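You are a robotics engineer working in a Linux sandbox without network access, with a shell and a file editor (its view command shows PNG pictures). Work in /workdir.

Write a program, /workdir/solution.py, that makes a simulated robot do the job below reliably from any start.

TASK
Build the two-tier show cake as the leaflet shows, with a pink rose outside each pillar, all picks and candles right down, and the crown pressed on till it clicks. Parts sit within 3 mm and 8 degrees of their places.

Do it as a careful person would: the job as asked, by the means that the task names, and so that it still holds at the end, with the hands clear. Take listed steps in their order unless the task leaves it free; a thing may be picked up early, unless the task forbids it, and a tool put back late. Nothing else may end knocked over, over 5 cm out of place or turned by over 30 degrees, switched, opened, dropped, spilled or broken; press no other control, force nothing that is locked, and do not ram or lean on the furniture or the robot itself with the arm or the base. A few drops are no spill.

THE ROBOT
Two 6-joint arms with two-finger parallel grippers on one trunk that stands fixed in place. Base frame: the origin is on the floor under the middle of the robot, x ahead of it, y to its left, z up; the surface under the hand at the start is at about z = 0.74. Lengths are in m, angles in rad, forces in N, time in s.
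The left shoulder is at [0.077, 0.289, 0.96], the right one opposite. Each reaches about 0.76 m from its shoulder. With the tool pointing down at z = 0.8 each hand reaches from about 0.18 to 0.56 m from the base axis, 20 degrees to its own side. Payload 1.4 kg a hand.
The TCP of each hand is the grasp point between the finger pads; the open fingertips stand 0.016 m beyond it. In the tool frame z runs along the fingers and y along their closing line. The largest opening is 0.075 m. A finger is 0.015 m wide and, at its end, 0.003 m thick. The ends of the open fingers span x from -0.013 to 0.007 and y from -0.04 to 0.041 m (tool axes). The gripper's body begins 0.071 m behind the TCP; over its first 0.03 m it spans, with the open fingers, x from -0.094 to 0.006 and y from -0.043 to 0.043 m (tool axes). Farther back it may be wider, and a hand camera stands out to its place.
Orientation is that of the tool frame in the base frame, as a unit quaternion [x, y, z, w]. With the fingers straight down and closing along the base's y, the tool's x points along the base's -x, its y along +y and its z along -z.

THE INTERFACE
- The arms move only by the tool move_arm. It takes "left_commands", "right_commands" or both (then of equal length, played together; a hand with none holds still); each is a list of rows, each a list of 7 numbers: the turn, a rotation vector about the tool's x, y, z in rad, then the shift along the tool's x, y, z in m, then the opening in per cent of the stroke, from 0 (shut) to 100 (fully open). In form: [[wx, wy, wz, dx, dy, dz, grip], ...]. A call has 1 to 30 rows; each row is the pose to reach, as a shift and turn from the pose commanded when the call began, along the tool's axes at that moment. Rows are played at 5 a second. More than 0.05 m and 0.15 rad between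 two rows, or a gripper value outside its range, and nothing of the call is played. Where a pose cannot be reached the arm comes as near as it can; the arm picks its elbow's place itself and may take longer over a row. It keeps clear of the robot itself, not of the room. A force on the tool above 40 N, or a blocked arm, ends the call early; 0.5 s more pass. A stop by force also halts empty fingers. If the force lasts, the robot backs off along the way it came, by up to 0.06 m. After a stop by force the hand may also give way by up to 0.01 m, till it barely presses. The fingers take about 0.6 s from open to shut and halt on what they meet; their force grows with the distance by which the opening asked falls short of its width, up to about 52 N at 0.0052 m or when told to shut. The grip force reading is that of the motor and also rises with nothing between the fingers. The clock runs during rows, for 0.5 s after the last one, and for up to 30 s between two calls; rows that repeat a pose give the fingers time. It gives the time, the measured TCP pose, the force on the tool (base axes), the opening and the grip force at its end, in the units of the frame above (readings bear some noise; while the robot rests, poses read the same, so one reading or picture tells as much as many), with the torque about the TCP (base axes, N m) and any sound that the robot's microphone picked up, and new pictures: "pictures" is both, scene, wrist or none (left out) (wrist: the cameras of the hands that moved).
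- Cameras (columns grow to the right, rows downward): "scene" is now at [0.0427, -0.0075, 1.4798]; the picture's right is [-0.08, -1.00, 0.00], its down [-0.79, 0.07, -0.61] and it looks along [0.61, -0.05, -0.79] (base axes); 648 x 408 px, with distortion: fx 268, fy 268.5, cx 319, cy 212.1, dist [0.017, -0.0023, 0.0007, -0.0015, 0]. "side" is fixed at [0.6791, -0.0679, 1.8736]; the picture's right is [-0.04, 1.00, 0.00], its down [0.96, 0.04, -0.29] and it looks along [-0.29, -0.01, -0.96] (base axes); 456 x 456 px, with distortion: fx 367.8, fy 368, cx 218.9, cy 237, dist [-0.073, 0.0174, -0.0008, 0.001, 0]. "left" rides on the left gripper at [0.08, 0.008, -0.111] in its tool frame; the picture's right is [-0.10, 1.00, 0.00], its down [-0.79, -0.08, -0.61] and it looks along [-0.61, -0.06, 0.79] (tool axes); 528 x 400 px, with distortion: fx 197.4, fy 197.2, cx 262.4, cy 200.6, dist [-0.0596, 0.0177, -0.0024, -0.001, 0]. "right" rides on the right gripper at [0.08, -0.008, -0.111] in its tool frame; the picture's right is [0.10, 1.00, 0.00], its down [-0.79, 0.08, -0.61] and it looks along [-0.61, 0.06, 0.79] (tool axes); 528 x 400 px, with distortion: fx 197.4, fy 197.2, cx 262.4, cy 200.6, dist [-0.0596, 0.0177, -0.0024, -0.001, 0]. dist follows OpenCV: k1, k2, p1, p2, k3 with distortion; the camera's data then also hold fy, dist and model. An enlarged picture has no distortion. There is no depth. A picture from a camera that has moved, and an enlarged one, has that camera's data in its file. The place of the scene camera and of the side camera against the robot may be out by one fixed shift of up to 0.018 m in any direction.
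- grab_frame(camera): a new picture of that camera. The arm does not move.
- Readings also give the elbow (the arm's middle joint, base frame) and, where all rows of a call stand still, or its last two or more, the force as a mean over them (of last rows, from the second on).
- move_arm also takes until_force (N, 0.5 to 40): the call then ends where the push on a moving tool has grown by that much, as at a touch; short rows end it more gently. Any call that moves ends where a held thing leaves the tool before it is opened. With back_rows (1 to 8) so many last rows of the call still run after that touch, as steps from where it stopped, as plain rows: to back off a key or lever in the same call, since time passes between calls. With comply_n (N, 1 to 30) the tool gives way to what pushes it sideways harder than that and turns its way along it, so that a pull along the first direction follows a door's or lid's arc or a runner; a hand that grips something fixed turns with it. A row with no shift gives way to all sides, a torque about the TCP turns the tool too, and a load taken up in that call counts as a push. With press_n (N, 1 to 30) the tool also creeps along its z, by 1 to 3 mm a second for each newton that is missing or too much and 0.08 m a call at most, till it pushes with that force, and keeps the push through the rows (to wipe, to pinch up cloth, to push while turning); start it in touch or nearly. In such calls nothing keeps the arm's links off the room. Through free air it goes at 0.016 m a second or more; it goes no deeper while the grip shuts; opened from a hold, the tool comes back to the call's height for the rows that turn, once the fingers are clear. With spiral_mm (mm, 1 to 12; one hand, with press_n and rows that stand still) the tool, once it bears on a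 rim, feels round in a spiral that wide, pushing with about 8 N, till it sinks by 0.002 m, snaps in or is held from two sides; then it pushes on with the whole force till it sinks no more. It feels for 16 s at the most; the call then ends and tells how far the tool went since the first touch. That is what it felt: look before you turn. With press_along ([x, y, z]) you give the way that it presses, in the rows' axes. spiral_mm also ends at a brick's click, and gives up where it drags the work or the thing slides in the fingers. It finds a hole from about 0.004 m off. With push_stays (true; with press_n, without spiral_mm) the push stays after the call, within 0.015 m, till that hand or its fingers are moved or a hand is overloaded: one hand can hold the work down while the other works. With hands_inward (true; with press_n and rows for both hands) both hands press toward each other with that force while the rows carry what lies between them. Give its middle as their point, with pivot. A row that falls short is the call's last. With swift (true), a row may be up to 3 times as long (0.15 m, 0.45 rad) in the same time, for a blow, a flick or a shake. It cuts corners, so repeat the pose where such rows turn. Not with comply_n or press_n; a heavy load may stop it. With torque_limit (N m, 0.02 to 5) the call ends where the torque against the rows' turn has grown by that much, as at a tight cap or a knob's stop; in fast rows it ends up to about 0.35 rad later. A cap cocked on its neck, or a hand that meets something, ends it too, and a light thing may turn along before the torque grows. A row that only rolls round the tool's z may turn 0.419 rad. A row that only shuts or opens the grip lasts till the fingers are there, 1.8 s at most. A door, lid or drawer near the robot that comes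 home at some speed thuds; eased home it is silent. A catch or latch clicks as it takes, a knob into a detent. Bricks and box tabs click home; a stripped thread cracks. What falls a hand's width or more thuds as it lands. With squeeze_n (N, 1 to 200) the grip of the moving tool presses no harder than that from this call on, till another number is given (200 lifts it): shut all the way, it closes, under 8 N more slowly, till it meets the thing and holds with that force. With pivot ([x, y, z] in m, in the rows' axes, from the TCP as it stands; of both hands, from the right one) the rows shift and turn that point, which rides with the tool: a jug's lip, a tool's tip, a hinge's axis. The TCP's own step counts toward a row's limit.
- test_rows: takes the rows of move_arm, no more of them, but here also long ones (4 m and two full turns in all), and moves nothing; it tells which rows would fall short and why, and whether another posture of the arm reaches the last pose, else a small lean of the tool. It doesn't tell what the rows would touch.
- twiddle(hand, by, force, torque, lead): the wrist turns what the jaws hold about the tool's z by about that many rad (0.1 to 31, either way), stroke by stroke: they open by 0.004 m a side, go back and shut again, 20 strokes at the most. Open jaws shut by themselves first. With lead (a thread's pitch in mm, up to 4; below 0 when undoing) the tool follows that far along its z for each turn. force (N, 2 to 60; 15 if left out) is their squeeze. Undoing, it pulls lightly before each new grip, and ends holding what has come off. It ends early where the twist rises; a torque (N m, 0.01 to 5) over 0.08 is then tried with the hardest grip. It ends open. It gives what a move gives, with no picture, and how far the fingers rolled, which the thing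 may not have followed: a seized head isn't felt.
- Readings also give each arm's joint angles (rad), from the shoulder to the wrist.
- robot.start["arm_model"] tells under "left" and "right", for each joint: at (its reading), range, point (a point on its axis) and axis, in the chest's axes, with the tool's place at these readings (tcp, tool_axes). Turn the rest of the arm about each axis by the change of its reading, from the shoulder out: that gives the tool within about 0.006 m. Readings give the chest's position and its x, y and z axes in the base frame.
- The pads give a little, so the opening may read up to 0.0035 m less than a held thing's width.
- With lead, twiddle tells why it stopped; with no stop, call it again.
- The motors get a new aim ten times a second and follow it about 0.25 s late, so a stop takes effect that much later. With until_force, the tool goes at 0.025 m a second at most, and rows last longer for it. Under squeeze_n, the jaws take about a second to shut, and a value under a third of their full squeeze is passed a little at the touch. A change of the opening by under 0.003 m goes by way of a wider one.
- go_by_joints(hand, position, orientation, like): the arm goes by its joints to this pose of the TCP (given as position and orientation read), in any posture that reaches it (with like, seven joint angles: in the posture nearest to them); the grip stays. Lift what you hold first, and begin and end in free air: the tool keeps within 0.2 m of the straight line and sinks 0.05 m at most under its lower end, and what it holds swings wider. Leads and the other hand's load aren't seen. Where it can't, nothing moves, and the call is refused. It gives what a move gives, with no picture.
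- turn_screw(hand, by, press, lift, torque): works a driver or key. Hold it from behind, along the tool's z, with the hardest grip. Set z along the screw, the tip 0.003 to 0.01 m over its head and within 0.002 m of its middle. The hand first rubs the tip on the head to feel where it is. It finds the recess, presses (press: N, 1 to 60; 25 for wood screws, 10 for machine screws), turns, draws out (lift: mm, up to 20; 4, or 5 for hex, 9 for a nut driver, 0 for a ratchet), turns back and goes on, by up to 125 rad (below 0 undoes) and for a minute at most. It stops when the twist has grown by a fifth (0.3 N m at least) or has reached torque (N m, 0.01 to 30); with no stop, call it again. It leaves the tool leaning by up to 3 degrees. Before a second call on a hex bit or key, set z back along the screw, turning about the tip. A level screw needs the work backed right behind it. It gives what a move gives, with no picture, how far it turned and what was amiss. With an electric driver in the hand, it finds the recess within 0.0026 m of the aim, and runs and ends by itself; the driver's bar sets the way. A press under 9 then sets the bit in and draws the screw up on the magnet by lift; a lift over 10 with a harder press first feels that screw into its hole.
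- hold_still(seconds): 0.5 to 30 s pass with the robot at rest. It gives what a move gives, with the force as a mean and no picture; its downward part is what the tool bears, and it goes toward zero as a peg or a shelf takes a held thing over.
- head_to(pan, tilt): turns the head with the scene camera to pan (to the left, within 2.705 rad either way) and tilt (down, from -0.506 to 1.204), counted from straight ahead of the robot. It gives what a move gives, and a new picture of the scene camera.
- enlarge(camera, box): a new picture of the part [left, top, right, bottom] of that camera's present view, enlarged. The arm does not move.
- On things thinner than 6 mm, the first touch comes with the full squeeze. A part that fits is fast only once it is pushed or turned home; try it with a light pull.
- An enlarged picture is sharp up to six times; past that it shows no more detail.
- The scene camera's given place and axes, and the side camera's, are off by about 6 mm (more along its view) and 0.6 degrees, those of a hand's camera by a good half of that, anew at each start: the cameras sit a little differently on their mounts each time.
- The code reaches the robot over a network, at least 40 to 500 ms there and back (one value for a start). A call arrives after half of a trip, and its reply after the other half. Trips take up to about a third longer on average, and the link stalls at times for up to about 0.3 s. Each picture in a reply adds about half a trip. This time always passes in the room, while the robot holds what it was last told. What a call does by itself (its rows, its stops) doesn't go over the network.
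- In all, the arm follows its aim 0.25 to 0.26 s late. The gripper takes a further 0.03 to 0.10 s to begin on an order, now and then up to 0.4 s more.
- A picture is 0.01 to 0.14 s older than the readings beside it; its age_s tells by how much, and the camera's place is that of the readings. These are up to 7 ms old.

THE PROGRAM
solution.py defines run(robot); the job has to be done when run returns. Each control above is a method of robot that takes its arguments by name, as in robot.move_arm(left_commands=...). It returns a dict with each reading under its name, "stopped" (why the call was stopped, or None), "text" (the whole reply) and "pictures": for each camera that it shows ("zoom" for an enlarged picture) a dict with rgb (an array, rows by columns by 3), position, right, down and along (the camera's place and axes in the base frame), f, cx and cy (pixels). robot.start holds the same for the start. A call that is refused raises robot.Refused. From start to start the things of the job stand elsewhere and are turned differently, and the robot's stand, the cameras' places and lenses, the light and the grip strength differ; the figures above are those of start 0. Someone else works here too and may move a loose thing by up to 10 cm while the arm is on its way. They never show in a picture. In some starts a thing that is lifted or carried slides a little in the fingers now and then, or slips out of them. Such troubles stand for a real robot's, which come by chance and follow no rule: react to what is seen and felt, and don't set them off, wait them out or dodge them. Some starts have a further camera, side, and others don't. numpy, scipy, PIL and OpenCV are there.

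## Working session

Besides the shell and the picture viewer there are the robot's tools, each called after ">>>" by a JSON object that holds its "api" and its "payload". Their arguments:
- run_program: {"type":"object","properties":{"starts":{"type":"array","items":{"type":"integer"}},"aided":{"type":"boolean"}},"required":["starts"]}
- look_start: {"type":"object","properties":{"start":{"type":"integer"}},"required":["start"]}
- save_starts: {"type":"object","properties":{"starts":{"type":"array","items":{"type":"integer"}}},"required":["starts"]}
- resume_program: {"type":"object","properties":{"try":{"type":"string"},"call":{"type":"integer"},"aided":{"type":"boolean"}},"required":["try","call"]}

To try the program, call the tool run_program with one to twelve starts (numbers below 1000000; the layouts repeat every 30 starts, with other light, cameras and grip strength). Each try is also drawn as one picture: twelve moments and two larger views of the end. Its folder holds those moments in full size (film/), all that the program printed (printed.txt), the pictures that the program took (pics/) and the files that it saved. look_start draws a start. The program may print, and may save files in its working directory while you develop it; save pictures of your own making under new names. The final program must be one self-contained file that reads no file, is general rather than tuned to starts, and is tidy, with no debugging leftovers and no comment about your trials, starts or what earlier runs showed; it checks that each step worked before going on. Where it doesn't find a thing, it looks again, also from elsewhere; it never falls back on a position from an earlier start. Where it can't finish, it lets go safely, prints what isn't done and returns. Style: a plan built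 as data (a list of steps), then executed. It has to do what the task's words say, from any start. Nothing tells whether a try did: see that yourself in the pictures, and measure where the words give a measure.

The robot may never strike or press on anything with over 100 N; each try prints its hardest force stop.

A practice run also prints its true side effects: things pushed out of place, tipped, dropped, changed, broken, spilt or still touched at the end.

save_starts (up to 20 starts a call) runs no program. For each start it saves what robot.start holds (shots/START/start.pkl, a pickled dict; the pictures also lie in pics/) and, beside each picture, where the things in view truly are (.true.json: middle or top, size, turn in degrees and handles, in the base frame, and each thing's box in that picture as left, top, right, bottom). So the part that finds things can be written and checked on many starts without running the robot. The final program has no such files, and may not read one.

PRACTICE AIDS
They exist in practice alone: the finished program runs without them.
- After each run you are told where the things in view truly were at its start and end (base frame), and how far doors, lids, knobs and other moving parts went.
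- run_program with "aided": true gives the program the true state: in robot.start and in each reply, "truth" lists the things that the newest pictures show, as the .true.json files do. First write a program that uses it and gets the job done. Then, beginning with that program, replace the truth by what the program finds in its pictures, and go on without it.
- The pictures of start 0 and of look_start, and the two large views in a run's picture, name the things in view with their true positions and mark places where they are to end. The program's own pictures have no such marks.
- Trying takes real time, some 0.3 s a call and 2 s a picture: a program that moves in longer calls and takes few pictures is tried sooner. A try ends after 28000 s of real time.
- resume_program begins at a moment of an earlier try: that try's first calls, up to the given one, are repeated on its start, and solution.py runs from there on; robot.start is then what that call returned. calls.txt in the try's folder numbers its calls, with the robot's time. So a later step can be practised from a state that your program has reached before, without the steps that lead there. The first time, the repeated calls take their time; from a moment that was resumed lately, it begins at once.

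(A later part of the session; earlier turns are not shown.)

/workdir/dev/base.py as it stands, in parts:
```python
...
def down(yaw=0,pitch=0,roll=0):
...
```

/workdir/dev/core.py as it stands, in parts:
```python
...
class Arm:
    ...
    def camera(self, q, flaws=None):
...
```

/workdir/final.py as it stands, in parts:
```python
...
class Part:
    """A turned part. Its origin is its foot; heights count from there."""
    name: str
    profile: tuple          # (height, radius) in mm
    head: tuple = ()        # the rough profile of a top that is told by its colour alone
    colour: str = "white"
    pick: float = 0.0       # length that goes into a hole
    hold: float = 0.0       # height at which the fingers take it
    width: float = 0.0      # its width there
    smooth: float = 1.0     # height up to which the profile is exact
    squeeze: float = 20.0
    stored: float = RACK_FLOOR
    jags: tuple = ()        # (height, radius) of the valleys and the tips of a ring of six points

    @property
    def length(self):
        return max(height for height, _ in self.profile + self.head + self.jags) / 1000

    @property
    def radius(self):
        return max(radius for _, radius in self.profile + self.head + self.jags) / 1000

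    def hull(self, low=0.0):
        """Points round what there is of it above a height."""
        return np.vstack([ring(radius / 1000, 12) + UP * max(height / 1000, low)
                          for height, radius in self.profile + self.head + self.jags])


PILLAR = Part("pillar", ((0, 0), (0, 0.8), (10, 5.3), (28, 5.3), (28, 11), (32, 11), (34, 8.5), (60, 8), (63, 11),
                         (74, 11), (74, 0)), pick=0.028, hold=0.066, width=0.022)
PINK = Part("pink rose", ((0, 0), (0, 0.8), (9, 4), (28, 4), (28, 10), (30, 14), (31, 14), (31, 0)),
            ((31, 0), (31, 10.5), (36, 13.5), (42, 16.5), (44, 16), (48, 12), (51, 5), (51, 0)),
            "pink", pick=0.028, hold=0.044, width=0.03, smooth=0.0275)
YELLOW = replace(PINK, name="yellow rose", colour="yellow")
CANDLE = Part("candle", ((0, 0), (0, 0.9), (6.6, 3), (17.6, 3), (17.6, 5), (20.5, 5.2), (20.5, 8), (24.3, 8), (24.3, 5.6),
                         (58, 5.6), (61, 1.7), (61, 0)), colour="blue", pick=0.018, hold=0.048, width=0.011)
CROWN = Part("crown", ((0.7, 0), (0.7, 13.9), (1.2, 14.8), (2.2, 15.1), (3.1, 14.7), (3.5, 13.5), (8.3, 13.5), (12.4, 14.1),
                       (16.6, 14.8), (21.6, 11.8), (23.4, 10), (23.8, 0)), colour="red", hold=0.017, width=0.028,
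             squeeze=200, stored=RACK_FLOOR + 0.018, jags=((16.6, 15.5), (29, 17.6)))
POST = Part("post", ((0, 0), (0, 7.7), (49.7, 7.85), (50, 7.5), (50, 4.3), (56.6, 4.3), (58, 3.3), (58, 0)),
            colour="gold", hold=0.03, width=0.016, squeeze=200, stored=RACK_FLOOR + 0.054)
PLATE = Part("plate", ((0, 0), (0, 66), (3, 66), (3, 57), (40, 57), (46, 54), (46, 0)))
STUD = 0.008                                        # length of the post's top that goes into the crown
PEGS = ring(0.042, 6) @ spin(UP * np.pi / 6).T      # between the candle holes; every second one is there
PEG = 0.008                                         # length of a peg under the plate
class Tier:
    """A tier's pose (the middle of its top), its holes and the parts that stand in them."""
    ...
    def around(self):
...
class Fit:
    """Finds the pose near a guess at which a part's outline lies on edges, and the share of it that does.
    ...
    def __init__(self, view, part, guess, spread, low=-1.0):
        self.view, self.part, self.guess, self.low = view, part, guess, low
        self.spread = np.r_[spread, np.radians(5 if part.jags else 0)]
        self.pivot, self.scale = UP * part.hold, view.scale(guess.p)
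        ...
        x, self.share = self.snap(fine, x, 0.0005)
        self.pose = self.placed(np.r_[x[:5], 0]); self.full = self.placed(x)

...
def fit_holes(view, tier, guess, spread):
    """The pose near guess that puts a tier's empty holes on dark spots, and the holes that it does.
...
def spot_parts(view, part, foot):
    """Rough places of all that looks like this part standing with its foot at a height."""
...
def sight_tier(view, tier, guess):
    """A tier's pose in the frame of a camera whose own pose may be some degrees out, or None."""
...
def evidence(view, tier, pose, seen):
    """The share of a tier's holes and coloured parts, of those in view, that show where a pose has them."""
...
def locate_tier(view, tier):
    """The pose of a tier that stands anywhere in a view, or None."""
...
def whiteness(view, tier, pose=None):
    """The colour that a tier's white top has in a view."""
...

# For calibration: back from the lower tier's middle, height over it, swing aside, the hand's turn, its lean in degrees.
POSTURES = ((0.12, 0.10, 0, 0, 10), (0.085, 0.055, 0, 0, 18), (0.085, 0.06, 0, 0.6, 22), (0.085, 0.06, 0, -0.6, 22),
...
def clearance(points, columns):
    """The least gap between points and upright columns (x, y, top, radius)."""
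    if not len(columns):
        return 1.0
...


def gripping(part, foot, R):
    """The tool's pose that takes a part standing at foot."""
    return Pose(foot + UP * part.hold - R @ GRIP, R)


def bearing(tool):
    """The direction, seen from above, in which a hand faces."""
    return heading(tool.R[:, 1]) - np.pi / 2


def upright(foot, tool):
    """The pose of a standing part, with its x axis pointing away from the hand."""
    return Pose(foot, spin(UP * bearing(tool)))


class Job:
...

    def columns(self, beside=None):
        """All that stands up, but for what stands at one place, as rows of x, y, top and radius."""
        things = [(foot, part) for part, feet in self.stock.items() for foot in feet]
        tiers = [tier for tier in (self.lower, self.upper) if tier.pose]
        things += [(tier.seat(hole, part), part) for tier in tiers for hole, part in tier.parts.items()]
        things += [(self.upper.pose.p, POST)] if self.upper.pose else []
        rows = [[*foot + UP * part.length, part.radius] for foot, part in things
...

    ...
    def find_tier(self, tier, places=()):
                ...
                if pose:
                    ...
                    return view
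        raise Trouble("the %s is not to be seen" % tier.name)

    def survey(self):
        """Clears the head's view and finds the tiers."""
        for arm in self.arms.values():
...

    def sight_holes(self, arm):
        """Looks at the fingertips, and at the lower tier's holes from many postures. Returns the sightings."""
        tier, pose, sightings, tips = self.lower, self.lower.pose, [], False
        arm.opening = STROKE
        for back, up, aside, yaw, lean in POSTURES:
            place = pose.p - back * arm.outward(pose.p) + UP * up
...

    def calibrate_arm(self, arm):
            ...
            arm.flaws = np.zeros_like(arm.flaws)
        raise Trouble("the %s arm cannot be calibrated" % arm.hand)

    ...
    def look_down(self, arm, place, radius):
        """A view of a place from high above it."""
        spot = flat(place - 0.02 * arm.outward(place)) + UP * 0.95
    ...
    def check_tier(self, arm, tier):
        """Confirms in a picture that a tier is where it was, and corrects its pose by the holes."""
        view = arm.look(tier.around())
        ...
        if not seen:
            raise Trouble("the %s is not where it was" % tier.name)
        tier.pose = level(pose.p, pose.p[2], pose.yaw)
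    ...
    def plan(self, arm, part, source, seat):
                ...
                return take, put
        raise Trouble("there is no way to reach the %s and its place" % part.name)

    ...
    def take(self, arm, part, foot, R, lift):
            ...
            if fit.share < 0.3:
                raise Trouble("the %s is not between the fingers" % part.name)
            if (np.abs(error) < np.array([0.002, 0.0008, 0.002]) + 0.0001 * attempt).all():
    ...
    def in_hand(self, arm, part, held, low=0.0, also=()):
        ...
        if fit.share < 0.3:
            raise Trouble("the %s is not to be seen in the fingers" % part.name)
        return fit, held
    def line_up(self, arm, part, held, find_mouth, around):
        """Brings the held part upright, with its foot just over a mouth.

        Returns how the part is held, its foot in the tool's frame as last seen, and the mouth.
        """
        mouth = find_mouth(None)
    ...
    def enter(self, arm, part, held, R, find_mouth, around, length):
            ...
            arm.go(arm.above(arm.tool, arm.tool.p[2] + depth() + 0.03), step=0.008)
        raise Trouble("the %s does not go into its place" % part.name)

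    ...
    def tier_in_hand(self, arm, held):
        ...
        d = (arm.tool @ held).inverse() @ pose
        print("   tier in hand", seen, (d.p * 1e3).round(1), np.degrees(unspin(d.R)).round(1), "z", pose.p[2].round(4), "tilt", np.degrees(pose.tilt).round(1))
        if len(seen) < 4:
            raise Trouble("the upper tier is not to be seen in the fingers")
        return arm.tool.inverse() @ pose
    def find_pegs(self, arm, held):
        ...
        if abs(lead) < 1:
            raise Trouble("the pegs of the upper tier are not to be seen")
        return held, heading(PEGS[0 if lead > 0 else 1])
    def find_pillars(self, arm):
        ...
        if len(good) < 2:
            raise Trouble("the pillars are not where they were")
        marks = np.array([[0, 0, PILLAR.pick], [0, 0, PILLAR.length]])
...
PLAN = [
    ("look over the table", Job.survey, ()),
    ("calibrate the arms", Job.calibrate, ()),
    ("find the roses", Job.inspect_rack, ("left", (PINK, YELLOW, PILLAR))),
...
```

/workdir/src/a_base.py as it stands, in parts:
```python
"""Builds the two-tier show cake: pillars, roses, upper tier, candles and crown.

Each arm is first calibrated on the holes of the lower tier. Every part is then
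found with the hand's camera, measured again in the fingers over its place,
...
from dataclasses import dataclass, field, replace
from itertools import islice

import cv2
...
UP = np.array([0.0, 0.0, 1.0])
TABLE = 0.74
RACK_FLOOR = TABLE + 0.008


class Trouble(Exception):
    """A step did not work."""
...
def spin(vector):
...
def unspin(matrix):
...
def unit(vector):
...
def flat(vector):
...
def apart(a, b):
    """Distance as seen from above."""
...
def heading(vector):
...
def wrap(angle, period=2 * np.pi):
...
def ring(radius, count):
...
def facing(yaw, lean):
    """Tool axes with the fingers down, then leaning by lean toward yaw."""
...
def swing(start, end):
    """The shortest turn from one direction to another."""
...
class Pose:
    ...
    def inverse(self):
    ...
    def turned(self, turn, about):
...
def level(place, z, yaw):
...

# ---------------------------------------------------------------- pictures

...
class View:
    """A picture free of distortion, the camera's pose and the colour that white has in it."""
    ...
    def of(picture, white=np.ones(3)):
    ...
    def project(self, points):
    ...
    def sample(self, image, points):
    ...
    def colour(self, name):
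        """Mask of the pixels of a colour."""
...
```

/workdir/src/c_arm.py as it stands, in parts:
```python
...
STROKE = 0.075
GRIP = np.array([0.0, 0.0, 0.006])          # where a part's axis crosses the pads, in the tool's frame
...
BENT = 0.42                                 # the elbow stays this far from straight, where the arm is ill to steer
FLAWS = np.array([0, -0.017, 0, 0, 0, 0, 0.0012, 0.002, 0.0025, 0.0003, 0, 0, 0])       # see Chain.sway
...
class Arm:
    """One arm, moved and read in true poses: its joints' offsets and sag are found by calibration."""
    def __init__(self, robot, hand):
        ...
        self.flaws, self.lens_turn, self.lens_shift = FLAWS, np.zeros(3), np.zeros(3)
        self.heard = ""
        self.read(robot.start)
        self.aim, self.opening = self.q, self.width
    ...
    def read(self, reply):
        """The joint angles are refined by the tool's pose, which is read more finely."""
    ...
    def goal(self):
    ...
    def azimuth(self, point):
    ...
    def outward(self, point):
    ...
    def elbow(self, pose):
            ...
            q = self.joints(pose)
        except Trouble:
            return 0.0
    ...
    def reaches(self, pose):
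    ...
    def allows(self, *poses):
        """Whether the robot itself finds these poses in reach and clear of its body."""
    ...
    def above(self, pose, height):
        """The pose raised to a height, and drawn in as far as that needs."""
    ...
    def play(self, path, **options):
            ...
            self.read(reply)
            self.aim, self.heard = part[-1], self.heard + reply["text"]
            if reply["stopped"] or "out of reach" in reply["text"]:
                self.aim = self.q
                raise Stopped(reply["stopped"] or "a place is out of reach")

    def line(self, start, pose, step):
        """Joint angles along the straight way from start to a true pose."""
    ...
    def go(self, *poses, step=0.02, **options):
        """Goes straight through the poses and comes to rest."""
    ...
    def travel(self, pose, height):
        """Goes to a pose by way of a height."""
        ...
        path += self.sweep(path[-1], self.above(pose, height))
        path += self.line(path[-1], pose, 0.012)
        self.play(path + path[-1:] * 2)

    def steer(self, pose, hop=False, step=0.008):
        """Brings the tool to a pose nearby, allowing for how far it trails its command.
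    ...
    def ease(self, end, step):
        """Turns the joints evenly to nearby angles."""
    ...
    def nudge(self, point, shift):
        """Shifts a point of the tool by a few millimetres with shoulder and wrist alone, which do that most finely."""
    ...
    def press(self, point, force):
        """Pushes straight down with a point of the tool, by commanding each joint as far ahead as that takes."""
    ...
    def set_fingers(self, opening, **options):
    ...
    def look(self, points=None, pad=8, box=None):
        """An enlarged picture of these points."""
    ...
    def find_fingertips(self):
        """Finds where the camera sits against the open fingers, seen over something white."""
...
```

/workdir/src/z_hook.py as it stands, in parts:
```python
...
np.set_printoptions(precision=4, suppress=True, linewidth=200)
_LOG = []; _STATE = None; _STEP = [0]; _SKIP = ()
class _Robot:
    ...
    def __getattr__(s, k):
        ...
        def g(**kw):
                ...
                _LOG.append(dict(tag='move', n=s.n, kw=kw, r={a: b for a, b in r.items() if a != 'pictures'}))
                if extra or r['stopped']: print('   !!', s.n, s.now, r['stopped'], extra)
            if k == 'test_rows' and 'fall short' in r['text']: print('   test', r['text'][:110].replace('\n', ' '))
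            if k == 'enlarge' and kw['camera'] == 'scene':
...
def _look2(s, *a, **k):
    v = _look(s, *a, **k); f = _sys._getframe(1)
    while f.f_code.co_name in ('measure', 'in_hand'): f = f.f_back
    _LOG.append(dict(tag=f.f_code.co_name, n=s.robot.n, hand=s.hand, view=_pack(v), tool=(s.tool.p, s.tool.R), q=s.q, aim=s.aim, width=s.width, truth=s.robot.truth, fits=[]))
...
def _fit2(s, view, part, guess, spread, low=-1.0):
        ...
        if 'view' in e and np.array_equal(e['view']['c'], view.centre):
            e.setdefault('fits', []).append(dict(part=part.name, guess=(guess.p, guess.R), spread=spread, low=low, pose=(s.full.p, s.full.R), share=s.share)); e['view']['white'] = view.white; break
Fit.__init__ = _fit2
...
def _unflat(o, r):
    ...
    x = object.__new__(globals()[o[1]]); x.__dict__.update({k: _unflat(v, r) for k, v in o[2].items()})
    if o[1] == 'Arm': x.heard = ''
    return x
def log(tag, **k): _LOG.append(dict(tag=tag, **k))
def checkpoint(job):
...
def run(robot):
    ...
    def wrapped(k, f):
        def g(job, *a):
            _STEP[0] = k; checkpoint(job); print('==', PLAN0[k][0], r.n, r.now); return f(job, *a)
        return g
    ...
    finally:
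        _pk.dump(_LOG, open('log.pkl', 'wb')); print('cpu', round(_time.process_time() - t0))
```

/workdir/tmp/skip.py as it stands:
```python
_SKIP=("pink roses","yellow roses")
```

```bash
cd /workdir; cat > src/d_job.py <<'EOF'


# ---------------------------------------------------------------- the job

RISE = 0.045        # a part is measured from this far above the place where it is taken
HOVER = 0.010       # gap under a pick's tip while it is lined up with its hole
PLAY = 0.016        # how much wider than a part the fingers open
TRIES = 5           # so many failures in a row end the job
LEANS = np.radians(np.arange(24, 53, 4))
STACK = PILLAR.length - PILLAR.pick + PLATE.length      # from the lower tier's top to the upper one's
RACKS = {"left": {PINK: 3, YELLOW: 6, PILLAR: 3}, "right": {CANDLE: 6, CROWN: 1}}

# For calibration: back from the lower tier's middle, height over it, swing aside, the hand's turn, its lean in degrees.
POSTURES = ((0.12, 0.10, 0, 0, 10), (0.085, 0.055, 0, 0, 18), (0.085, 0.06, 0, 0.6, 22), (0.085, 0.06, 0, -0.6, 22),
            (0.22, 0.09, 0, 0, 30), (0.22, 0.11, 0.4, 0, 25), (0.10, 0.11, 0.4, 0, 38), (0.04, 0.13, 0, 0, 35),
            (0.0, 0.07, 0, 0, 45), (-0.06, 0.07, 0, 0, 28), (-0.06, 0.065, 0, 0, 14))


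def clearance(points, columns):
    """The least gap between points and upright columns (x, y, top, radius)."""
    beside = apart(points[:, None], columns[:, :3]) - columns[:, 3]
    return np.maximum(beside, points[:, None, 2] - columns[:, 2]).min(initial=1.0)


def gripping(part, foot, R):
    """The tool's pose that takes a part standing at foot."""
    return Pose(foot + UP * part.hold - R @ GRIP, R)


def bearing(tool):
    """The direction, seen from above, in which a hand faces."""
    return heading(tool.R[:, 1]) - np.pi / 2


def upright(foot, tool):
    """The pose of a standing part, with its x axis pointing away from the hand."""
    return Pose(foot, spin(UP * bearing(tool)))


class Job:
    def __init__(self, robot):
        self.robot = robot
        self.arms = {hand: Arm(robot, hand) for hand in RACKS}
        self.lower = Tier("lower tier", np.vstack([ring(0.042, 3), ring(0.085, 9)]), [0.0059] * 3 + [0.0044] * 9,
                          2 * np.pi / 3, 0.105, TABLE + 0.066)
        self.upper = Tier("upper tier", ring(0.04, 6), [0.0034] * 6, np.pi / 3, 0.058, RACK_FLOOR + PEG + PLATE.length)
        self.stock = {part: [] for rack in RACKS.values() for part in rack}     # feet of the parts in the racks
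        self.white, self.head_shift = np.ones(3), np.zeros(3)
        self.calibrated = self.stacked = self.crowned = False
        self.failures = 0

    # ---- what stands where

    def columns(self, beside=None):
        """All that stands up, but for what stands at one place, as rows of x, y, top and radius."""
        things = [(foot, part) for part, feet in self.stock.items() for foot in feet]
        tiers = [tier for tier in (self.lower, self.upper) if tier.pose]
        things += [(tier.seat(hole, part), part) for tier in tiers for hole, part in tier.parts.items()]
        things += [(self.upper.pose.p, POST)] if self.upper.pose else []
        things += [(self.upper.pose.p + UP * (POST.length - STUD), CROWN)] if self.crowned else []
        rows = [[*foot + UP * part.length, part.radius] for foot, part in things
                if beside is None or apart(foot, beside) > 0.015]
        return np.array(rows + [[*tier.pose.p, tier.radius] for tier in tiers]).reshape(-1, 4)

    def ceiling(self, arm):
        """The height at which a tool and its load pass over everything."""
        below = 0.02 if not arm.part else arm.part.hold + (PLATE.length + 0.025 if arm.part is POST else 0)
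        return self.columns()[:, 2].max(initial=self.lower.level + PILLAR.length - PILLAR.pick) + below + 0.018

    def fly(self, arm, pose):
        arm.travel(pose, self.ceiling(arm))

    def park(self, arm):
        """Takes an arm out of the way: to the side or, with a load, over the place where it took that."""
        rest = Pose(np.array([0.2, 0.43 * arm.side, 1.0]), facing(0, 0))
        if arm.part:
            self.fly(arm, arm.above(arm.source @ arm.held.inverse(), self.ceiling(arm)))
        elif apart(arm.goal.p, rest.p) > 0.03:
            arm.travel(rest, max(rest.p[2], self.ceiling(arm)))

    def choose(self, arm):
        """Makes room for an arm."""
        self.park(self.arms["left" if arm.hand == "right" else "right"])
        return arm

    # ---- looking

    def head_views(self, places):
        """Enlarged views of some places, from several turns of the head."""
        for pan, tilt in ((0.0, 1.0), (0.2, 0.9), (-0.2, 1.1)):
            head = View.of(self.robot.head_to(pan=pan, tilt=tilt)["pictures"]["scene"])
            for place in places:
                box = head.box(np.array([*place[:2], TABLE + 0.06]) + ring(0.21, 8), 0)
                view = View.of(self.robot.enlarge(camera="scene", box=box)["pictures"]["zoom"], self.white)
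                yield replace(view, camera=view.camera + self.head_shift)

    def look_down(self, arm, place, radius):
        """A view of a place from high above it."""
        spot = flat(place - 0.02 * arm.outward(place)) + UP * max(0.95, self.ceiling(arm))
        self.fly(self.choose(arm), arm.above(Pose(spot, facing(arm.azimuth(spot), 0.1)), 0))
        return arm.look(place + ring(radius, 8))

    def all_views(self, places):
        """Views of some places: first the head's, then those of an empty hand."""
        yield from self.head_views(places)
        for place in places:
            place = np.array([*place[:2], TABLE + 0.06])
            arm = min(self.arms.values(), key=lambda arm: (bool(arm.part), apart(place, arm.base)))
            view = self.look_down(arm, place, 0.2)
            self.park(arm)
            yield view

    def find_tier(self, tier, places=()):
        """Finds a tier near some places, or near its last one. Returns the view that showed it."""
        for view in self.all_views(places or [tier.pose.p]):
            pose = locate_tier(view, tier)
            if pose:
                note("found", tier.name, pose.p, pose.yaw, tier.pose and (apart(pose.p, tier.pose.p), wrap(pose.yaw - tier.pose.yaw)))
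                tier.pose = pose
                return view
        raise Trouble("the %s is not to be seen" % tier.name)

    def survey(self):
        """Clears the head's view and finds the tiers."""
        for arm in self.arms.values():
            self.park(arm)
        view = self.find_tier(self.lower, [(0.5, y) for y in (0, 0.25, -0.25)])
        self.white = whiteness(view, self.lower)
        self.find_tier(self.upper, [(0.5, y) for y in (-0.3, 0, 0.3)])

    def sight_holes(self, arm):
        """Looks at the fingertips, and at the lower tier's holes from many postures.

        Returns the sightings and the tier's pose that they give, or None if they do not agree.
        """
        tier, pose, sightings, tips = self.lower, self.lower.pose, [], False
        arm.opening, arm.flaws = STROKE, FLAWS
        for back, up, aside, yaw, lean in POSTURES:
            place = pose.p - back * arm.outward(pose.p) + UP * up
            tool = Pose(place, facing(arm.azimuth(place) + yaw, np.radians(lean)))
            self.fly(arm, arm.above(tool.turned(spin(UP * aside * arm.side), arm.base), 0))
            view = arm.look(pose @ ring(tier.radius, 12), pad=15 if sightings else 40)
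            seen = sight_tier(view, tier, pose)
            if not seen:
                continue
            if not sightings:
                arm.lens = replace(arm.lens, white=whiteness(view, tier, view.camera @ seen))
            sightings.append((arm.q, seen))
            tips = tips or (0.05 < back < 0.1 and arm.find_fingertips())
            pose, misfit = arm.calibrate(sightings, tier.pose, 0.012)
            if misfit.max() > 8:
                arm.flaws = FLAWS
                break
        self.park(arm)
        log("cal", hand=arm.hand, sightings=[(q, seen.p, seen.R) for q, seen in sightings], mount=(arm.mount.p, arm.mount.R), shift=arm.lens_shift)
        note(arm.hand, "calibrated", len(sightings), tips, sightings and misfit.round(1), np.degrees(arm.flaws[:6]).round(1), (arm.flaws[6:]*1e3).round(1), pose.p, pose.yaw)
        return (sightings, pose) if tips and len(sightings) >= 8 and misfit.max() <= 8 else None

    def calibrate_arm(self, arm):
        """Returns sightings of the lower tier at rest, the tier's pose by them, and its pose as the head sees it."""
        for _ in range(3):
            before, result = self.lower.pose, self.sight_holes(arm)
            self.find_tier(self.lower)
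            if result and apart(before.p, self.lower.pose.p) < 0.002:
                return *result, before
        raise Trouble("the %s arm cannot be calibrated" % arm.hand)

    def calibrate(self):
        """Calibrates both arms and the head, so that all three see the lower tier at the same place."""
        results = [self.calibrate_arm(arm) for arm in self.arms.values()]
        shift = np.mean([pose.p - head.p for _, pose, head in results], 0)
        turn = np.mean([wrap(pose.yaw - head.yaw) for _, pose, head in results])
        for arm, (sightings, _, head) in zip(self.arms.values(), results):
            self.lower.pose, _ = arm.calibrate(sightings, level(head.p + shift, head.p[2], head.yaw + turn), 0.0005)
            note("joined", self.lower.pose.p, self.lower.pose.yaw, shift, turn, _.max().round(1), np.degrees(arm.flaws[:6]).round(1), (arm.flaws[10:]*1e3).round(1))
        self.head_shift, self.calibrated = self.head_shift + shift, True
        self.upper.pose += shift

    def take_stock(self, view, wanted):
        """Adds the parts that a view shows standing ready, up to the wanted number of each."""
        wood = view.colour("wood")

        def new(foot):
            return apart(foot, self.lower.pose.p) > 0.135 and foot[0] < 0.65 and all(
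                apart(foot, known) > 0.025 for feet in self.stock.values() for known in feet)

        for part, count in wanted.items():
            feet = [foot for floor in part.floors for foot in spot_parts(view, part, floor) if count and new(foot)
                    and (not part.pick or view.sample(wood, foot + UP * part.pick + ring(part.radius + 0.008, 24)).mean() > 0.25)]
            fits = [(Fit(view, part, level(foot, foot[2], heading(foot - view.camera.p)),
                         [0.005, 0.004, 0.0005, 0.01, 0.01], part.pick), foot[2]) for foot in feet]
            note("   stock", part.name, [(round(fit.share, 2), round(floor, 3)) for fit, floor in fits]) if part is CROWN else 0
            for fit, floor in sorted(fits, key=lambda found: -found[0].share):
                if fit.share > (0.3 if part is CROWN else 0.5) and len(self.stock[part]) < count and new(fit.pose.p):
                    self.stock[part].append(flat(fit.pose.p) + UP * floor)

    def inspect_rack(self, arm):
        """Finds what is left in an arm's rack: roughly with the head's camera, then with the hand's."""
        placed = [part for tier in (self.lower, self.upper) for part in tier.parts.values()]
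        wanted = {part: count - placed.count(part) for part, count in RACKS[arm.hand].items()}
        self.park(self.choose(arm))
        self.stock.update({part: [] for part in wanted})
        middle = np.array([0.44, 0.3 * arm.side, TABLE + 0.05])
        for view in self.head_views([middle]):
            self.take_stock(view, wanted)
            feet = [foot for part in wanted for foot in self.stock[part]]
            if feet:
                middle = np.mean(feet, 0) + UP * 0.04
                break
        note("stock by head", {p.name: len(self.stock[p]) for p in wanted})
        self.stock.update({part: [] for part in wanted})
        for shift in ((-0.02, 0), (0.06, 0), (-0.08, 0), (0, 0.08), (0, -0.08)):
            self.take_stock(self.look_down(arm, middle + [*shift, 0], 0.15), wanted)
            note("stock", {p.name: len(self.stock[p]) for p in wanted})
            if all(len(self.stock[part]) == count for part, count in wanted.items()):
                break

    def check_tier(self, arm, tier):
        """Confirms in a picture that a tier is where it was, and corrects its pose by the holes."""
        view = arm.look(tier.around())
        pose, seen = fit_holes(view, tier, tier.pose, [0.004, 0.004, 0.001, 0.006, 0.006, 0.015])
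        note("   tier", seen, len(tier.empty), ((pose.p - tier.pose.p) * 1e3).round(1), round(evidence(view, tier, pose, seen), 2), pose.p[2].round(4))
        if evidence(view, tier, pose, seen) < 0.45:
            raise Trouble("the %s is not where it was" % tier.name)
        tier.pose = level(pose.p, pose.p[2], pose.yaw)

    # ---- planning

    def stances(self, arm, part, foot, tilt, rise):
        """Costs and tool poses, the best first, for working on a part at foot with tool axes tilt turned about the vertical."""
        columns, shape, rough, options = self.columns(beside=foot), arm.shape(part.width + PLAY), [], []
        liked = (0, 0, 0.5, -0.5)[self.failures % 4]
        for yaw in np.radians(np.arange(-60, 61, 10)):
            tool = gripping(part, foot, spin(UP * (arm.azimuth(foot) + yaw)) @ tilt)
            gap = clearance(tool @ shape, columns)
            sight = min(clearance(np.linspace(foot + UP * part.pick, tool @ arm.eye.p + UP * lift, 30)[4:],
                                  columns[columns[:, 3] < 0.03]) for lift in (0, rise))
            if gap > 0.001:
                rough.append((((yaw - liked) / 0.7) ** 2 + (max(0, 0.009 - gap) / 0.003) ** 2
                              + min(max(0, 0.012 - sight) / 0.003, 7), tool))
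        for cost, tool in sorted(rough, key=lambda option: option[0]):
            elbow = arm.elbow(tool + UP * rise) if len(options) < 4 else 0
            if elbow > BENT and arm.reaches(tool):
                options.append((cost + (max(0, 1.5 * BENT - elbow) / 0.12) ** 2, tool))
        return sorted(options, key=lambda option: option[0])

    def ways(self, arm, part, foot, seat):
        """Costs and tool poses for taking a part at foot so that it can be set at its seat."""
        options = []
        for lean in LEANS:
            ends = self.stances(arm, part, seat, facing(0, lean), part.pick + HOVER + 0.012)
            starts = self.stances(arm, part, foot, facing(0, lean), RISE) if ends else []
            options += [(cost + ends[0][0] + ((lean - 0.5) / 0.18) ** 2, tool) for cost, tool in starts]
        return options

    def plan(self, hand, part, seat):
        """The arm, the part in stock (by its number) and the tool's pose for fetching a part to a seat.

        The arm beside the rack takes the farthest one. If that is awkward, the nearest ones and the other arm are weighed.
        """
        own, feet, options = self.arms[hand], self.stock[part], []
        order = np.argsort(apart(feet, own.base))
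        choices = [(own, order[-1], 0), (own, order[0], 1)]
        choices += [(arm, apart(feet, arm.base).argmin(), 2) for arm in self.arms.values() if arm is not own]
        for arm, number, extra in choices:
            if min((option[0] for option in options), default=np.inf) > 4:
                options += [(cost + extra, arm, number, tool) for cost, tool in self.ways(arm, part, feet[number], seat)]
        for cost, arm, number, tool in sorted(options, key=lambda option: option[0]):
            if arm.allows(tool + UP * RISE, tool):
                note("   plan", arm.hand, round(cost, 1), np.degrees([np.pi - tool.tilt, wrap(bearing(tool) - arm.azimuth(feet[number]))]).round())
                return arm, number, tool
        raise Trouble("there is no way to reach the %s and its place" % part.name)

    # ---- taking and letting go

    def measure(self, arm, part, guess, spread, low, also=()):
        view = arm.look(np.vstack([guess @ part.hull(low), *also]), pad=12)
        return Fit(view, part, guess, spread, low)

    def grasp(self, arm, part, foot, R):
        """Closes the fingers on a part that stands near foot. Returns the part's pose."""
        arm.opening = part.width + PLAY
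        self.fly(self.choose(arm), gripping(part, foot, R) + UP * RISE)
        fit = self.measure(arm, part, upright(foot, arm.tool), [0.005, 0.005, 0.0007, 0.005, 0.005], part.pick)
        note("   above", round(fit.share, 2), fit.pose.p, ((fit.pose.p - foot) * 1e3).round(1))
        if fit.share < 0.35:
            raise Trouble("the %s is not where it was" % part.name)
        for attempt in range(6):
            foot = fit.pose.p
            if attempt > 1:
                arm.nudge(GRIP, foot + UP * part.hold - arm.tool @ GRIP)
            else:
                arm.steer(gripping(part, foot, R) + UP * (0 if attempt else 0.02))
            fit = self.measure(arm, part, upright(foot, arm.tool), [0.001, 0.002, 0.001, 0.005, 0.005], part.pick)
            error = (fit.pose.p + UP * part.hold - arm.tool @ GRIP) @ fit.pose.R
            note("   at", round(fit.share, 2), ((fit.pose.p - foot) @ fit.pose.R * 1e3).round(1), "z", round(fit.pose.p[2] * 1e3, 1), "err", (error * 1e3).round(1))
            if fit.share < 0.3:
                raise Trouble("the %s is not between the fingers" % part.name)
            if (np.abs(error) < np.array([0.002, 0.0008, 0.002]) + 0.0001 * attempt).all():
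                break
        arm.set_fingers(0, squeeze_n=part.squeeze)
        note("   width", arm.width)
        if not part.width - 0.005 < arm.width < part.width + 0.003:
            arm.set_fingers(part.width + PLAY)
            raise Trouble("the fingers did not close on the %s" % part.name)
        return upright(fit.pose.p, arm.tool)

    def take(self, arm, part, foot, R):
        arm.source = self.grasp(arm, part, foot, R)
        held = arm.tool.inverse() @ arm.source
        arm.part, arm.held = part, Pose(held.p * [1, 0, 1], held.R)
        arm.go(arm.above(arm.goal, arm.goal.p[2] + max(part.pick, PEG) + 0.02), step=0.008)
        self.check_grip(arm)

    def fetch(self, hand, part, seat):
        """Takes a part out of a rack, unless a hand holds it already. Returns that arm and the tool's axes for the seat."""
        arm = next((arm for arm in self.arms.values() if arm.part), None)
        if not arm:
            if not self.stock[part]:
                self.inspect_rack(self.arms[hand])
            if not self.stock[part]:
                raise Trouble("no %s is to be seen" % part.name)
            arm, number, tool = self.plan(hand, part, seat)
            self.take(arm, part, self.stock[part][number], tool.R)
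            self.stock[part].pop(number)
        for cost, tool in self.stances(arm, part, seat, arm.held.R.T, part.pick + HOVER):
            note("   put", round(cost, 1), np.degrees(wrap(bearing(tool) - arm.azimuth(seat))).round(), "elbow", round(arm.elbow(tool + UP * (part.pick + HOVER)), 2))
            return arm, tool.R
        self.put_back(arm)
        raise Trouble("the %s, as it is held, cannot be brought to its place" % part.name)

    def check_grip(self, arm):
        part = arm.part
        if arm.width < 0.25 * part.width:
            arm.part = None
            raise Trouble("the %s has slipped from the fingers" % part.name)

    def let_go(self, arm):
        arm.set_fingers(arm.part.width + PLAY)
        arm.part = None

    def withdraw(self, arm, height=0.04):
        arm.go(arm.above(arm.goal, arm.goal.p[2] + height), step=0.012)

    def put_back(self, arm):
        """Sets a held part down where it was taken."""
        tool, part = arm.source @ arm.held.inverse(), arm.part
        self.fly(arm, arm.above(tool, tool.p[2] + part.pick + HOVER + 0.01))
        for gap in (part.pick + HOVER, part.pick + 0.004, -0.002):
            arm.steer(tool + UP * gap, step=0.004)
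        note("put back", ((arm.tool.p - tool.p) * 1e3).round(1))
        self.let_go(arm)
        self.withdraw(arm)
        if part is POST:
            self.upper.pose = arm.source

    # ---- setting a part into its place

    def in_hand(self, arm, also):
        """Measures the held part. It is taken to sit as it did, unless the picture shows that it has slid."""
        self.check_grip(arm)
        part, guess = arm.part, arm.tool @ arm.held
        fit = self.measure(arm, part, guess, [0.001, 0.0005, 0.0007, 0.012, 0.015], 0.0, also)
        note("   held", round(fit.share, 2), "moved", ((guess.inverse() @ fit.pose).p * 1e3).round(1), np.degrees(unspin((guess.inverse() @ fit.pose).R)[:2]).round(1), end=" ")
        for spread, doubt in (([0.004, 0.0007, 0.004, 0.04, 0.12], 0.6), ([0.005, 0.001, 0.007, 0.08, 0.3], 0.35)):
            wide = Fit(fit.view, part, guess, spread, 0.0) if fit.share < doubt else fit
            if wide.share > fit.share + 0.1:
                note("SLID", round(wide.share, 2), ((guess.inverse() @ wide.pose).p * 1e3).round(1), np.degrees(unspin((guess.inverse() @ wide.pose).R)[:2]).round(1), end=" ")
                fit, arm.held = wide, arm.tool.inverse() @ wide.pose
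        if fit.share < 0.3:
            raise Trouble("the %s is not to be seen in the fingers" % part.name)
        return fit

    def line_up(self, arm, find_mouth, around):
        """Brings the held part upright, with its foot just over a mouth.

        Returns the foot in the tool's frame as last seen, and the mouth.
        """
        mouth = find_mouth(None)
        for attempt in range(8):
            fit = self.in_hand(arm, [mouth + around])
            mouth, foot = find_mouth(fit.view), arm.tool.inverse() @ fit.pose.p
            error = mouth - fit.pose.p
            note("tilt", np.degrees(fit.pose.tilt).round(1), "err", (error @ fit.pose.R * 1e3).round(1))
            righted = arm.tool.turned(swing(fit.pose.axis, UP), fit.pose.p) + error + UP * HOVER
            shifted = arm.tool + error + UP * HOVER
            if fit.pose.tilt > 0.06 + 0.01 * attempt and arm.reaches(righted):
                arm.steer(righted, hop=True)
            elif apart(error, 0) > 0.006 and arm.reaches(shifted):
                arm.steer(shifted, hop=True)
            elif apart(error, 0) > 0.0007 + 0.0002 * attempt or error[2] < -0.008:
                arm.nudge(foot, error + UP * 0.004)
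            else:
                break
        if fit.pose.tilt > 0.14 or apart(error, 0) > 0.005:
            raise Trouble("the %s cannot be lined up with its place" % arm.part.name)
        return foot, mouth

    def bring(self, arm, tier, mouth, R):
        """Carries the held part to above a mouth in a tier, and checks the tier on the way down."""
        hovering, marked = Pose(UP * HOVER - R @ arm.held.p, R), tier.pose.inverse() @ mouth
        self.fly(self.choose(arm), arm.above(hovering + mouth, self.ceiling(arm)))
        self.check_grip(arm)
        self.check_tier(arm, tier)
        hovering += tier.pose @ marked
        if arm.goal.p[2] > hovering.p[2] + 0.035:
            arm.go(arm.above(hovering, hovering.p[2] + 0.025), step=0.012)
            self.check_tier(arm, tier)

    def enter(self, arm, R, find_mouth, around, length):
        """Lowers the held part into or onto a mouth by its whole length, trying a little nearer and farther if need be.

        Returns its foot in the tool's frame, and the mouth.
        """
        def aim(view):
            seen = find_mouth(view)
            sight = arm.tool @ arm.eye.p - seen
            return seen + sight * rise / sight[2] - shift * unit(flat(sight))

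        def depth():
            return (mouth - arm.tool @ foot)[2]

        rise = 0.0
        for shift in (0, 0, -0.0015, 0.0015, -0.003, 0.003, 0):
            arm.steer(Pose(aim(None) + UP * HOVER - R @ arm.held.p, R))
            foot, mouth = self.line_up(arm, aim, around)
            R = swing((arm.tool @ arm.held).axis, UP) @ arm.tool.R
            R = R if arm.reaches(Pose(mouth - R @ foot, R)) else arm.tool.R
            arm.nudge(foot, mouth - UP * 0.008 - arm.tool @ foot)
            touch = depth()
            note("   depth", round(depth() * 1e3, 1), ((arm.tool @ foot - mouth) @ (arm.tool @ arm.held).R * 1e3).round(1)[:2], end="")
            if depth() < 0.004:
                arm.nudge(foot, -UP * 0.006)
                note(" then", round(depth() * 1e3, 1), end="")
            if depth() > 0.0035:
                arm.steer(Pose(mouth - UP * (length + 0.003) - R @ foot, R), step=0.005)
                note(" full", round(depth() * 1e3, 1), "off", ((arm.tool @ foot - mouth) @ (arm.tool @ arm.held).R * 1e3).round(1)[:2])
            if depth() > max(0.0035, length - 0.005) or arm.clicked:
                return foot, mouth
            note("   BLOCKED")
            rise -= touch if -0.005 < touch < 0.001 else 0
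            arm.go(arm.above(arm.tool, arm.tool.p[2] + depth() + 0.03), step=0.008)
        raise Trouble("the %s does not go into its place" % arm.part.name)

    def push_home(self, arm, foot, force):
        """Presses the held part down and relaxes again."""
        relaxed = (arm.aim + arm.q) / 2
        arm.press(foot, force)
        arm.ease(relaxed, 0.012)

    def is_down(self, arm, part, seat):
        """Whether a picture shows a pick right down in its hole."""
        fit = self.measure(arm, part, upright(seat, arm.tool), [0.0007, 0.0015, 0.003, 0.02, 0.02], part.pick)
        note("   seated", arm.opening > 0, round(fit.share, 2), ((fit.pose.p - seat) @ fit.pose.R * 1e3).round(1), np.degrees(fit.pose.tilt).round(1))
        return fit.share > 0.3 and fit.pose.p[2] - seat[2] < 0.0025 and fit.pose.tilt < 0.1

    def insert(self, arm, tier, hole, R):
        """Sets the held pick into a hole, presses it down and lets go."""
        def find_mouth(view):
            nonlocal pose
            if view:
                pose, _ = fit_holes(view, tier, pose, [0.003, 0.003, 0.00005, 0.001, 0.001, 0.005])
                note("*" if hole in _ else "-", end=" ")
            return pose @ tier.holes[hole]

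        part = arm.part
        self.bring(arm, tier, tier.pose @ tier.holes[hole], R)
        pose = tier.pose
        foot, _ = self.enter(arm, R, find_mouth, ring(0.012, 8), part.pick)
        seat = find_mouth(None) - UP * part.pick
        for force in (3, 6, 10):
            self.push_home(arm, foot, force)
            if self.is_down(arm, part, seat):
                arm.set_fingers(part.width + PLAY)
                if self.is_down(arm, part, seat):
                    tier.parts[hole], arm.part = part, None
                    return self.withdraw(arm)
                arm.set_fingers(0)
        raise Trouble("the %s does not go right down" % part.name)

    def set_picks(self, hand, part, tier, holes):
        """Fills holes in a tier with parts from the rack beside a hand, the farthest hole first."""
        tier, base = getattr(self, tier), self.arms[hand].base
        while set(holes) & set(tier.empty):
            checkpoint(self)
            order = self.draw_near()
            hole = order(set(holes) & set(tier.empty), key=lambda hole: apart(tier.seat(hole, part), base))
            note(part.name, hole, "t", self.robot.now, self.robot.n)
            arm, R = self.fetch(hand, part, tier.seat(hole, part))
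            self.insert(arm, tier, hole, R)
            self.failures = 0

    # ---- a cake that stands too far away

    def shortfall(self):
        """The shift that the cake needs for the arms to reach all of it."""
        def within_reach(middle):
            for hand, part, radius, height in (("left", PINK, 0.075, 0), ("right", CANDLE, 0.04, STACK)):
                arm = self.arms[hand]
                foot = middle + radius * arm.outward(middle) + UP * (height + HOVER + 0.012)
                if not arm.reaches(gripping(part, foot, facing(arm.azimuth(foot), LEANS[-1]))):
                    return False
            return True

        way = unit(flat([0.4, 0, 0] - self.lower.pose.p))
        return way * next((far for far in np.arange(0, 0.15, 0.005) if within_reach(self.lower.pose.p + far * way)), 0)

    def draw_near(self):
        """Draws a cake that is out of reach nearer by one of its pillars.

        Returns how the next hole is to be chosen by its distance: the nearest if there is no pillar yet to draw it by.
        """
        tier, shift = self.lower, self.shortfall()
        seats = [tier.seat(hole, PILLAR) for hole, part in tier.parts.items() if part is PILLAR]
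        if self.stacked or not shift.any():
            return max
        if not seats:
            return min
        for arm in self.arms.values():
            if arm.part:
                self.put_back(arm)
        seat, shift = max(seats, key=lambda seat: seat @ shift), shift + 0.015 * unit(shift)
        arm = min(self.arms.values(), key=lambda arm: apart(seat, arm.base))
        options = [(cost + lean, tool) for lean in LEANS for cost, tool in self.stances(arm, PILLAR, seat, facing(0, lean), RISE)]
        if not options:
            raise Trouble("the cake is out of reach")
        note("DRAW", shift, arm.hand)
        self.grasp(arm, PILLAR, seat, min(options, key=lambda option: option[0])[1].R)
        end = arm.tool + shift
        for share in (0.5, 0):
            arm.steer(end + -share * shift, step=0.003)
        self.push_home(arm, GRIP, 3)
        arm.set_fingers(PILLAR.width + PLAY)
        tier.pose += shift
        self.withdraw(arm)
        self.park(arm)
        self.find_tier(tier)
        return max

    # ---- the upper tier

    def tier_in_hand(self, arm):
        """Measures the upper tier between the fingers. Returns its pose."""
        guess = arm.tool @ arm.held
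        view = arm.look(guess @ ring(0.05, 12), pad=15)
        pose, seen = fit_holes(view, self.upper, guess, [0.005] * 3 + [0.1] * 3)
        note("   tier in hand", seen, ((guess.inverse() @ pose).p * 1e3).round(1), np.degrees(unspin((guess.inverse() @ pose).R)).round(1), "z", pose.p[2].round(4), "tilt", np.degrees(pose.tilt).round(1))
        if len(seen) < 4:
            raise Trouble("the upper tier is not to be seen in the fingers")
        arm.held = arm.tool.inverse() @ pose
        return pose

    def take_tier(self, arm):
        """Takes the upper tier by its post, so that the hand will be turned little whichever way the pegs lie."""
        upper, seat = self.upper, self.lower.pose.p + UP * STACK
        lean = next((lean for lean in LEANS[2:] if all(
            arm.reaches(gripping(POST, seat, facing(arm.azimuth(seat) + yaw, lean - 0.06)) + UP * 0.04)
            for yaw in (-0.55, 0.55))), LEANS[-1])
        view = self.look_down(arm, upper.pose.p, 0.12)
        pose = locate_tier(view, upper)
        if not pose:
            raise Trouble("the upper tier is not where it was")
        pose, _ = fit_holes(view, upper, pose, [0.02] * 3 + [0.003, 0.003, 0.05])
        post, heights = pose.p, np.array(POST.floors)
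        upper.pose = level(post, heights[np.abs(heights - post[2]).argmin()], pose.yaw)
        yaw = arm.azimuth(post) + wrap(arm.azimuth(seat) - self.lower.pose.yaw + pose.yaw - arm.azimuth(post), np.pi / 3)
        note("   post", post, "lean", np.degrees(lean), "yaw", np.degrees(yaw - arm.azimuth(post)))
        standing, upper.pose = upper.pose, None
        try:
            self.take(arm, POST, standing.p, facing(yaw, lean), standing.yaw)
        finally:
            upper.pose = None if arm.part else standing

    def find_pegs(self, arm):
        """Shows the held tier's underside to the other hand. Returns the direction of a peg in the tier's frame."""
        other = self.arms["left"]
        spot = flat(self.lower.pose.p) + [-0.05, -0.15, 0.96]
        eye = spot + [-0.1, 0.42, -PLATE.length - 0.008]
        easy = self.tier_in_hand(arm).yaw + arm.azimuth(spot) - bearing(arm.tool)
        pose = level(spot, spot[2], easy + wrap(heading(spot - eye) - easy, np.pi / 3))
        self.fly(arm, pose @ arm.held.inverse())
        self.check_grip(arm)
        arm.steer(pose @ arm.held.inverse())
        R = facing(heading(spot - eye) + 0.55, np.radians(42))
        other.opening = 0.004
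        self.fly(other, Pose(eye - R @ other.eye.p, R))
        plate = self.tier_in_hand(arm) @ Pose(-UP * PLATE.length)
        fit = self.measure(other, PLATE, plate, [0.004, 0.004, 0.004, 0.015, 0.015], -1.0)
        gold = cv2.GaussianBlur(fit.view.colour("gold").astype(np.float32), (0, 0), 0.001 * fit.scale)
        seen = fit.view.sample(gold, fit.pose @ (PEGS - UP * PEG * 0.6))
        note("   pegs", round(fit.share, 2), ((fit.pose.p - plate.p) * 1e3).round(1), seen.round(2))
        self.park(other)
        lead = seen[0::2].sum() - seen[1::2].sum()
        if abs(lead) < 1:
            raise Trouble("the pegs of the upper tier are not to be seen")
        return heading(PEGS[0 if lead > 0 else 1])

    def find_pillars(self, arm):
        """The lower tier's pose as its pillars give it."""
        tier, holes = self.lower, [0, 1, 2]
        seats = np.array([tier.seat(hole, PILLAR) for hole in holes])
        view = arm.look(np.vstack([seat + PILLAR.hull(PILLAR.pick) for seat in seats]))
        axes = spin(UP * heading(tier.pose.p - view.camera.p))
        fits = [Fit(view, PILLAR, Pose(seat, axes), [0.003, 0.003, 0.002, 0.005, 0.005], PILLAR.pick) for seat in seats]
        note("   pillars", [round(fit.share, 2) for fit in fits], [((fit.pose.p - seat) @ axes * 1e3).round(1) for fit, seat in zip(fits, seats)])
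        good = [k for k in holes if fits[k].share > 0.45]
        if len(good) < 2:
            raise Trouble("the pillars are not where they were")
        marks = np.array([[0, 0, PILLAR.pick], [0, 0, PILLAR.length]])

        def placed(x):
            return Pose(tier.pose.p + x[:3], spin(UP * x[3]) @ tier.pose.R)

        def misses(x):
            gaps = [view.project(placed(x) @ (tier.holes[k] - UP * PILLAR.pick + marks)) - view.project(fits[k].pose @ marks)
                    for k in good]
            return np.r_[np.ravel(gaps) / (0.0003 * fits[0].scale), x / [0.005, 0.005, 0.002, 0.05]]

        return placed(least_squares(misses, np.zeros(4), x_scale=0.001).x)

    def lower_tier(self, arm, pose):
        """Lowers the held tier to a pose on the pillars. Returns whether it went right down."""
        for attempt in range(4):
            arm.steer(pose @ arm.held.inverse() + UP * (PEG + HOVER), hop=attempt > 0)
            error = pose.inverse() @ self.tier_in_hand(arm)
            note("   hover", (error.p * 1e3).round(1), np.degrees(unspin(error.R)).round(1))
            if apart(error.p, 0) < 0.0012 and np.linalg.norm(unspin(error.R)) < 0.02:
                break
        arm.steer(pose @ arm.held.inverse() + -UP * 0.004, step=0.003)
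        for _ in range(2):
            arm.go(arm.goal + -UP * 0.006, step=0.003)
        error = pose.inverse() @ self.tier_in_hand(arm)
        note("   down", (error.p * 1e3).round(1), np.degrees(unspin(error.R)).round(1))
        return error.p[2] < 0.005 and error.tilt < 0.05 and apart(error.p, 0) < 0.005

    def set_tier(self):
        """Sets the upper tier down with its pegs in the pillars."""
        arm, upper, lower = self.arms["right"], self.upper, self.lower
        if self.stacked:
            return
        note("upper tier", "t", self.robot.now, self.robot.n)
        self.draw_near()
        if not arm.part:
            self.take_tier(arm)
        peg = self.find_pegs(arm)
        turns = [Pose(UP * STACK, spin(UP * (k * lower.period - peg))) for k in range(3)]
        self.tier_in_hand(arm)
        onto = min(turns, key=lambda onto: abs(wrap(bearing(lower.pose @ onto @ arm.held.inverse()) - arm.azimuth(lower.pose.p))))
        tool = lower.pose @ onto @ arm.held.inverse()
        aside = min((flat(tool.R[:, 1]) * way * 0.135 for way in (-1, 1)), key=lambda shift: apart(tool.p + shift, arm.base))
        self.fly(arm, arm.above(tool + aside, tool.p[2] + 0.055))
        self.check_grip(arm)
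        pose = self.find_pillars(arm) @ onto
        note("   lower", (pose.p - (lower.pose @ onto).p) * 1e3, wrap(pose.yaw - (lower.pose @ onto).yaw))
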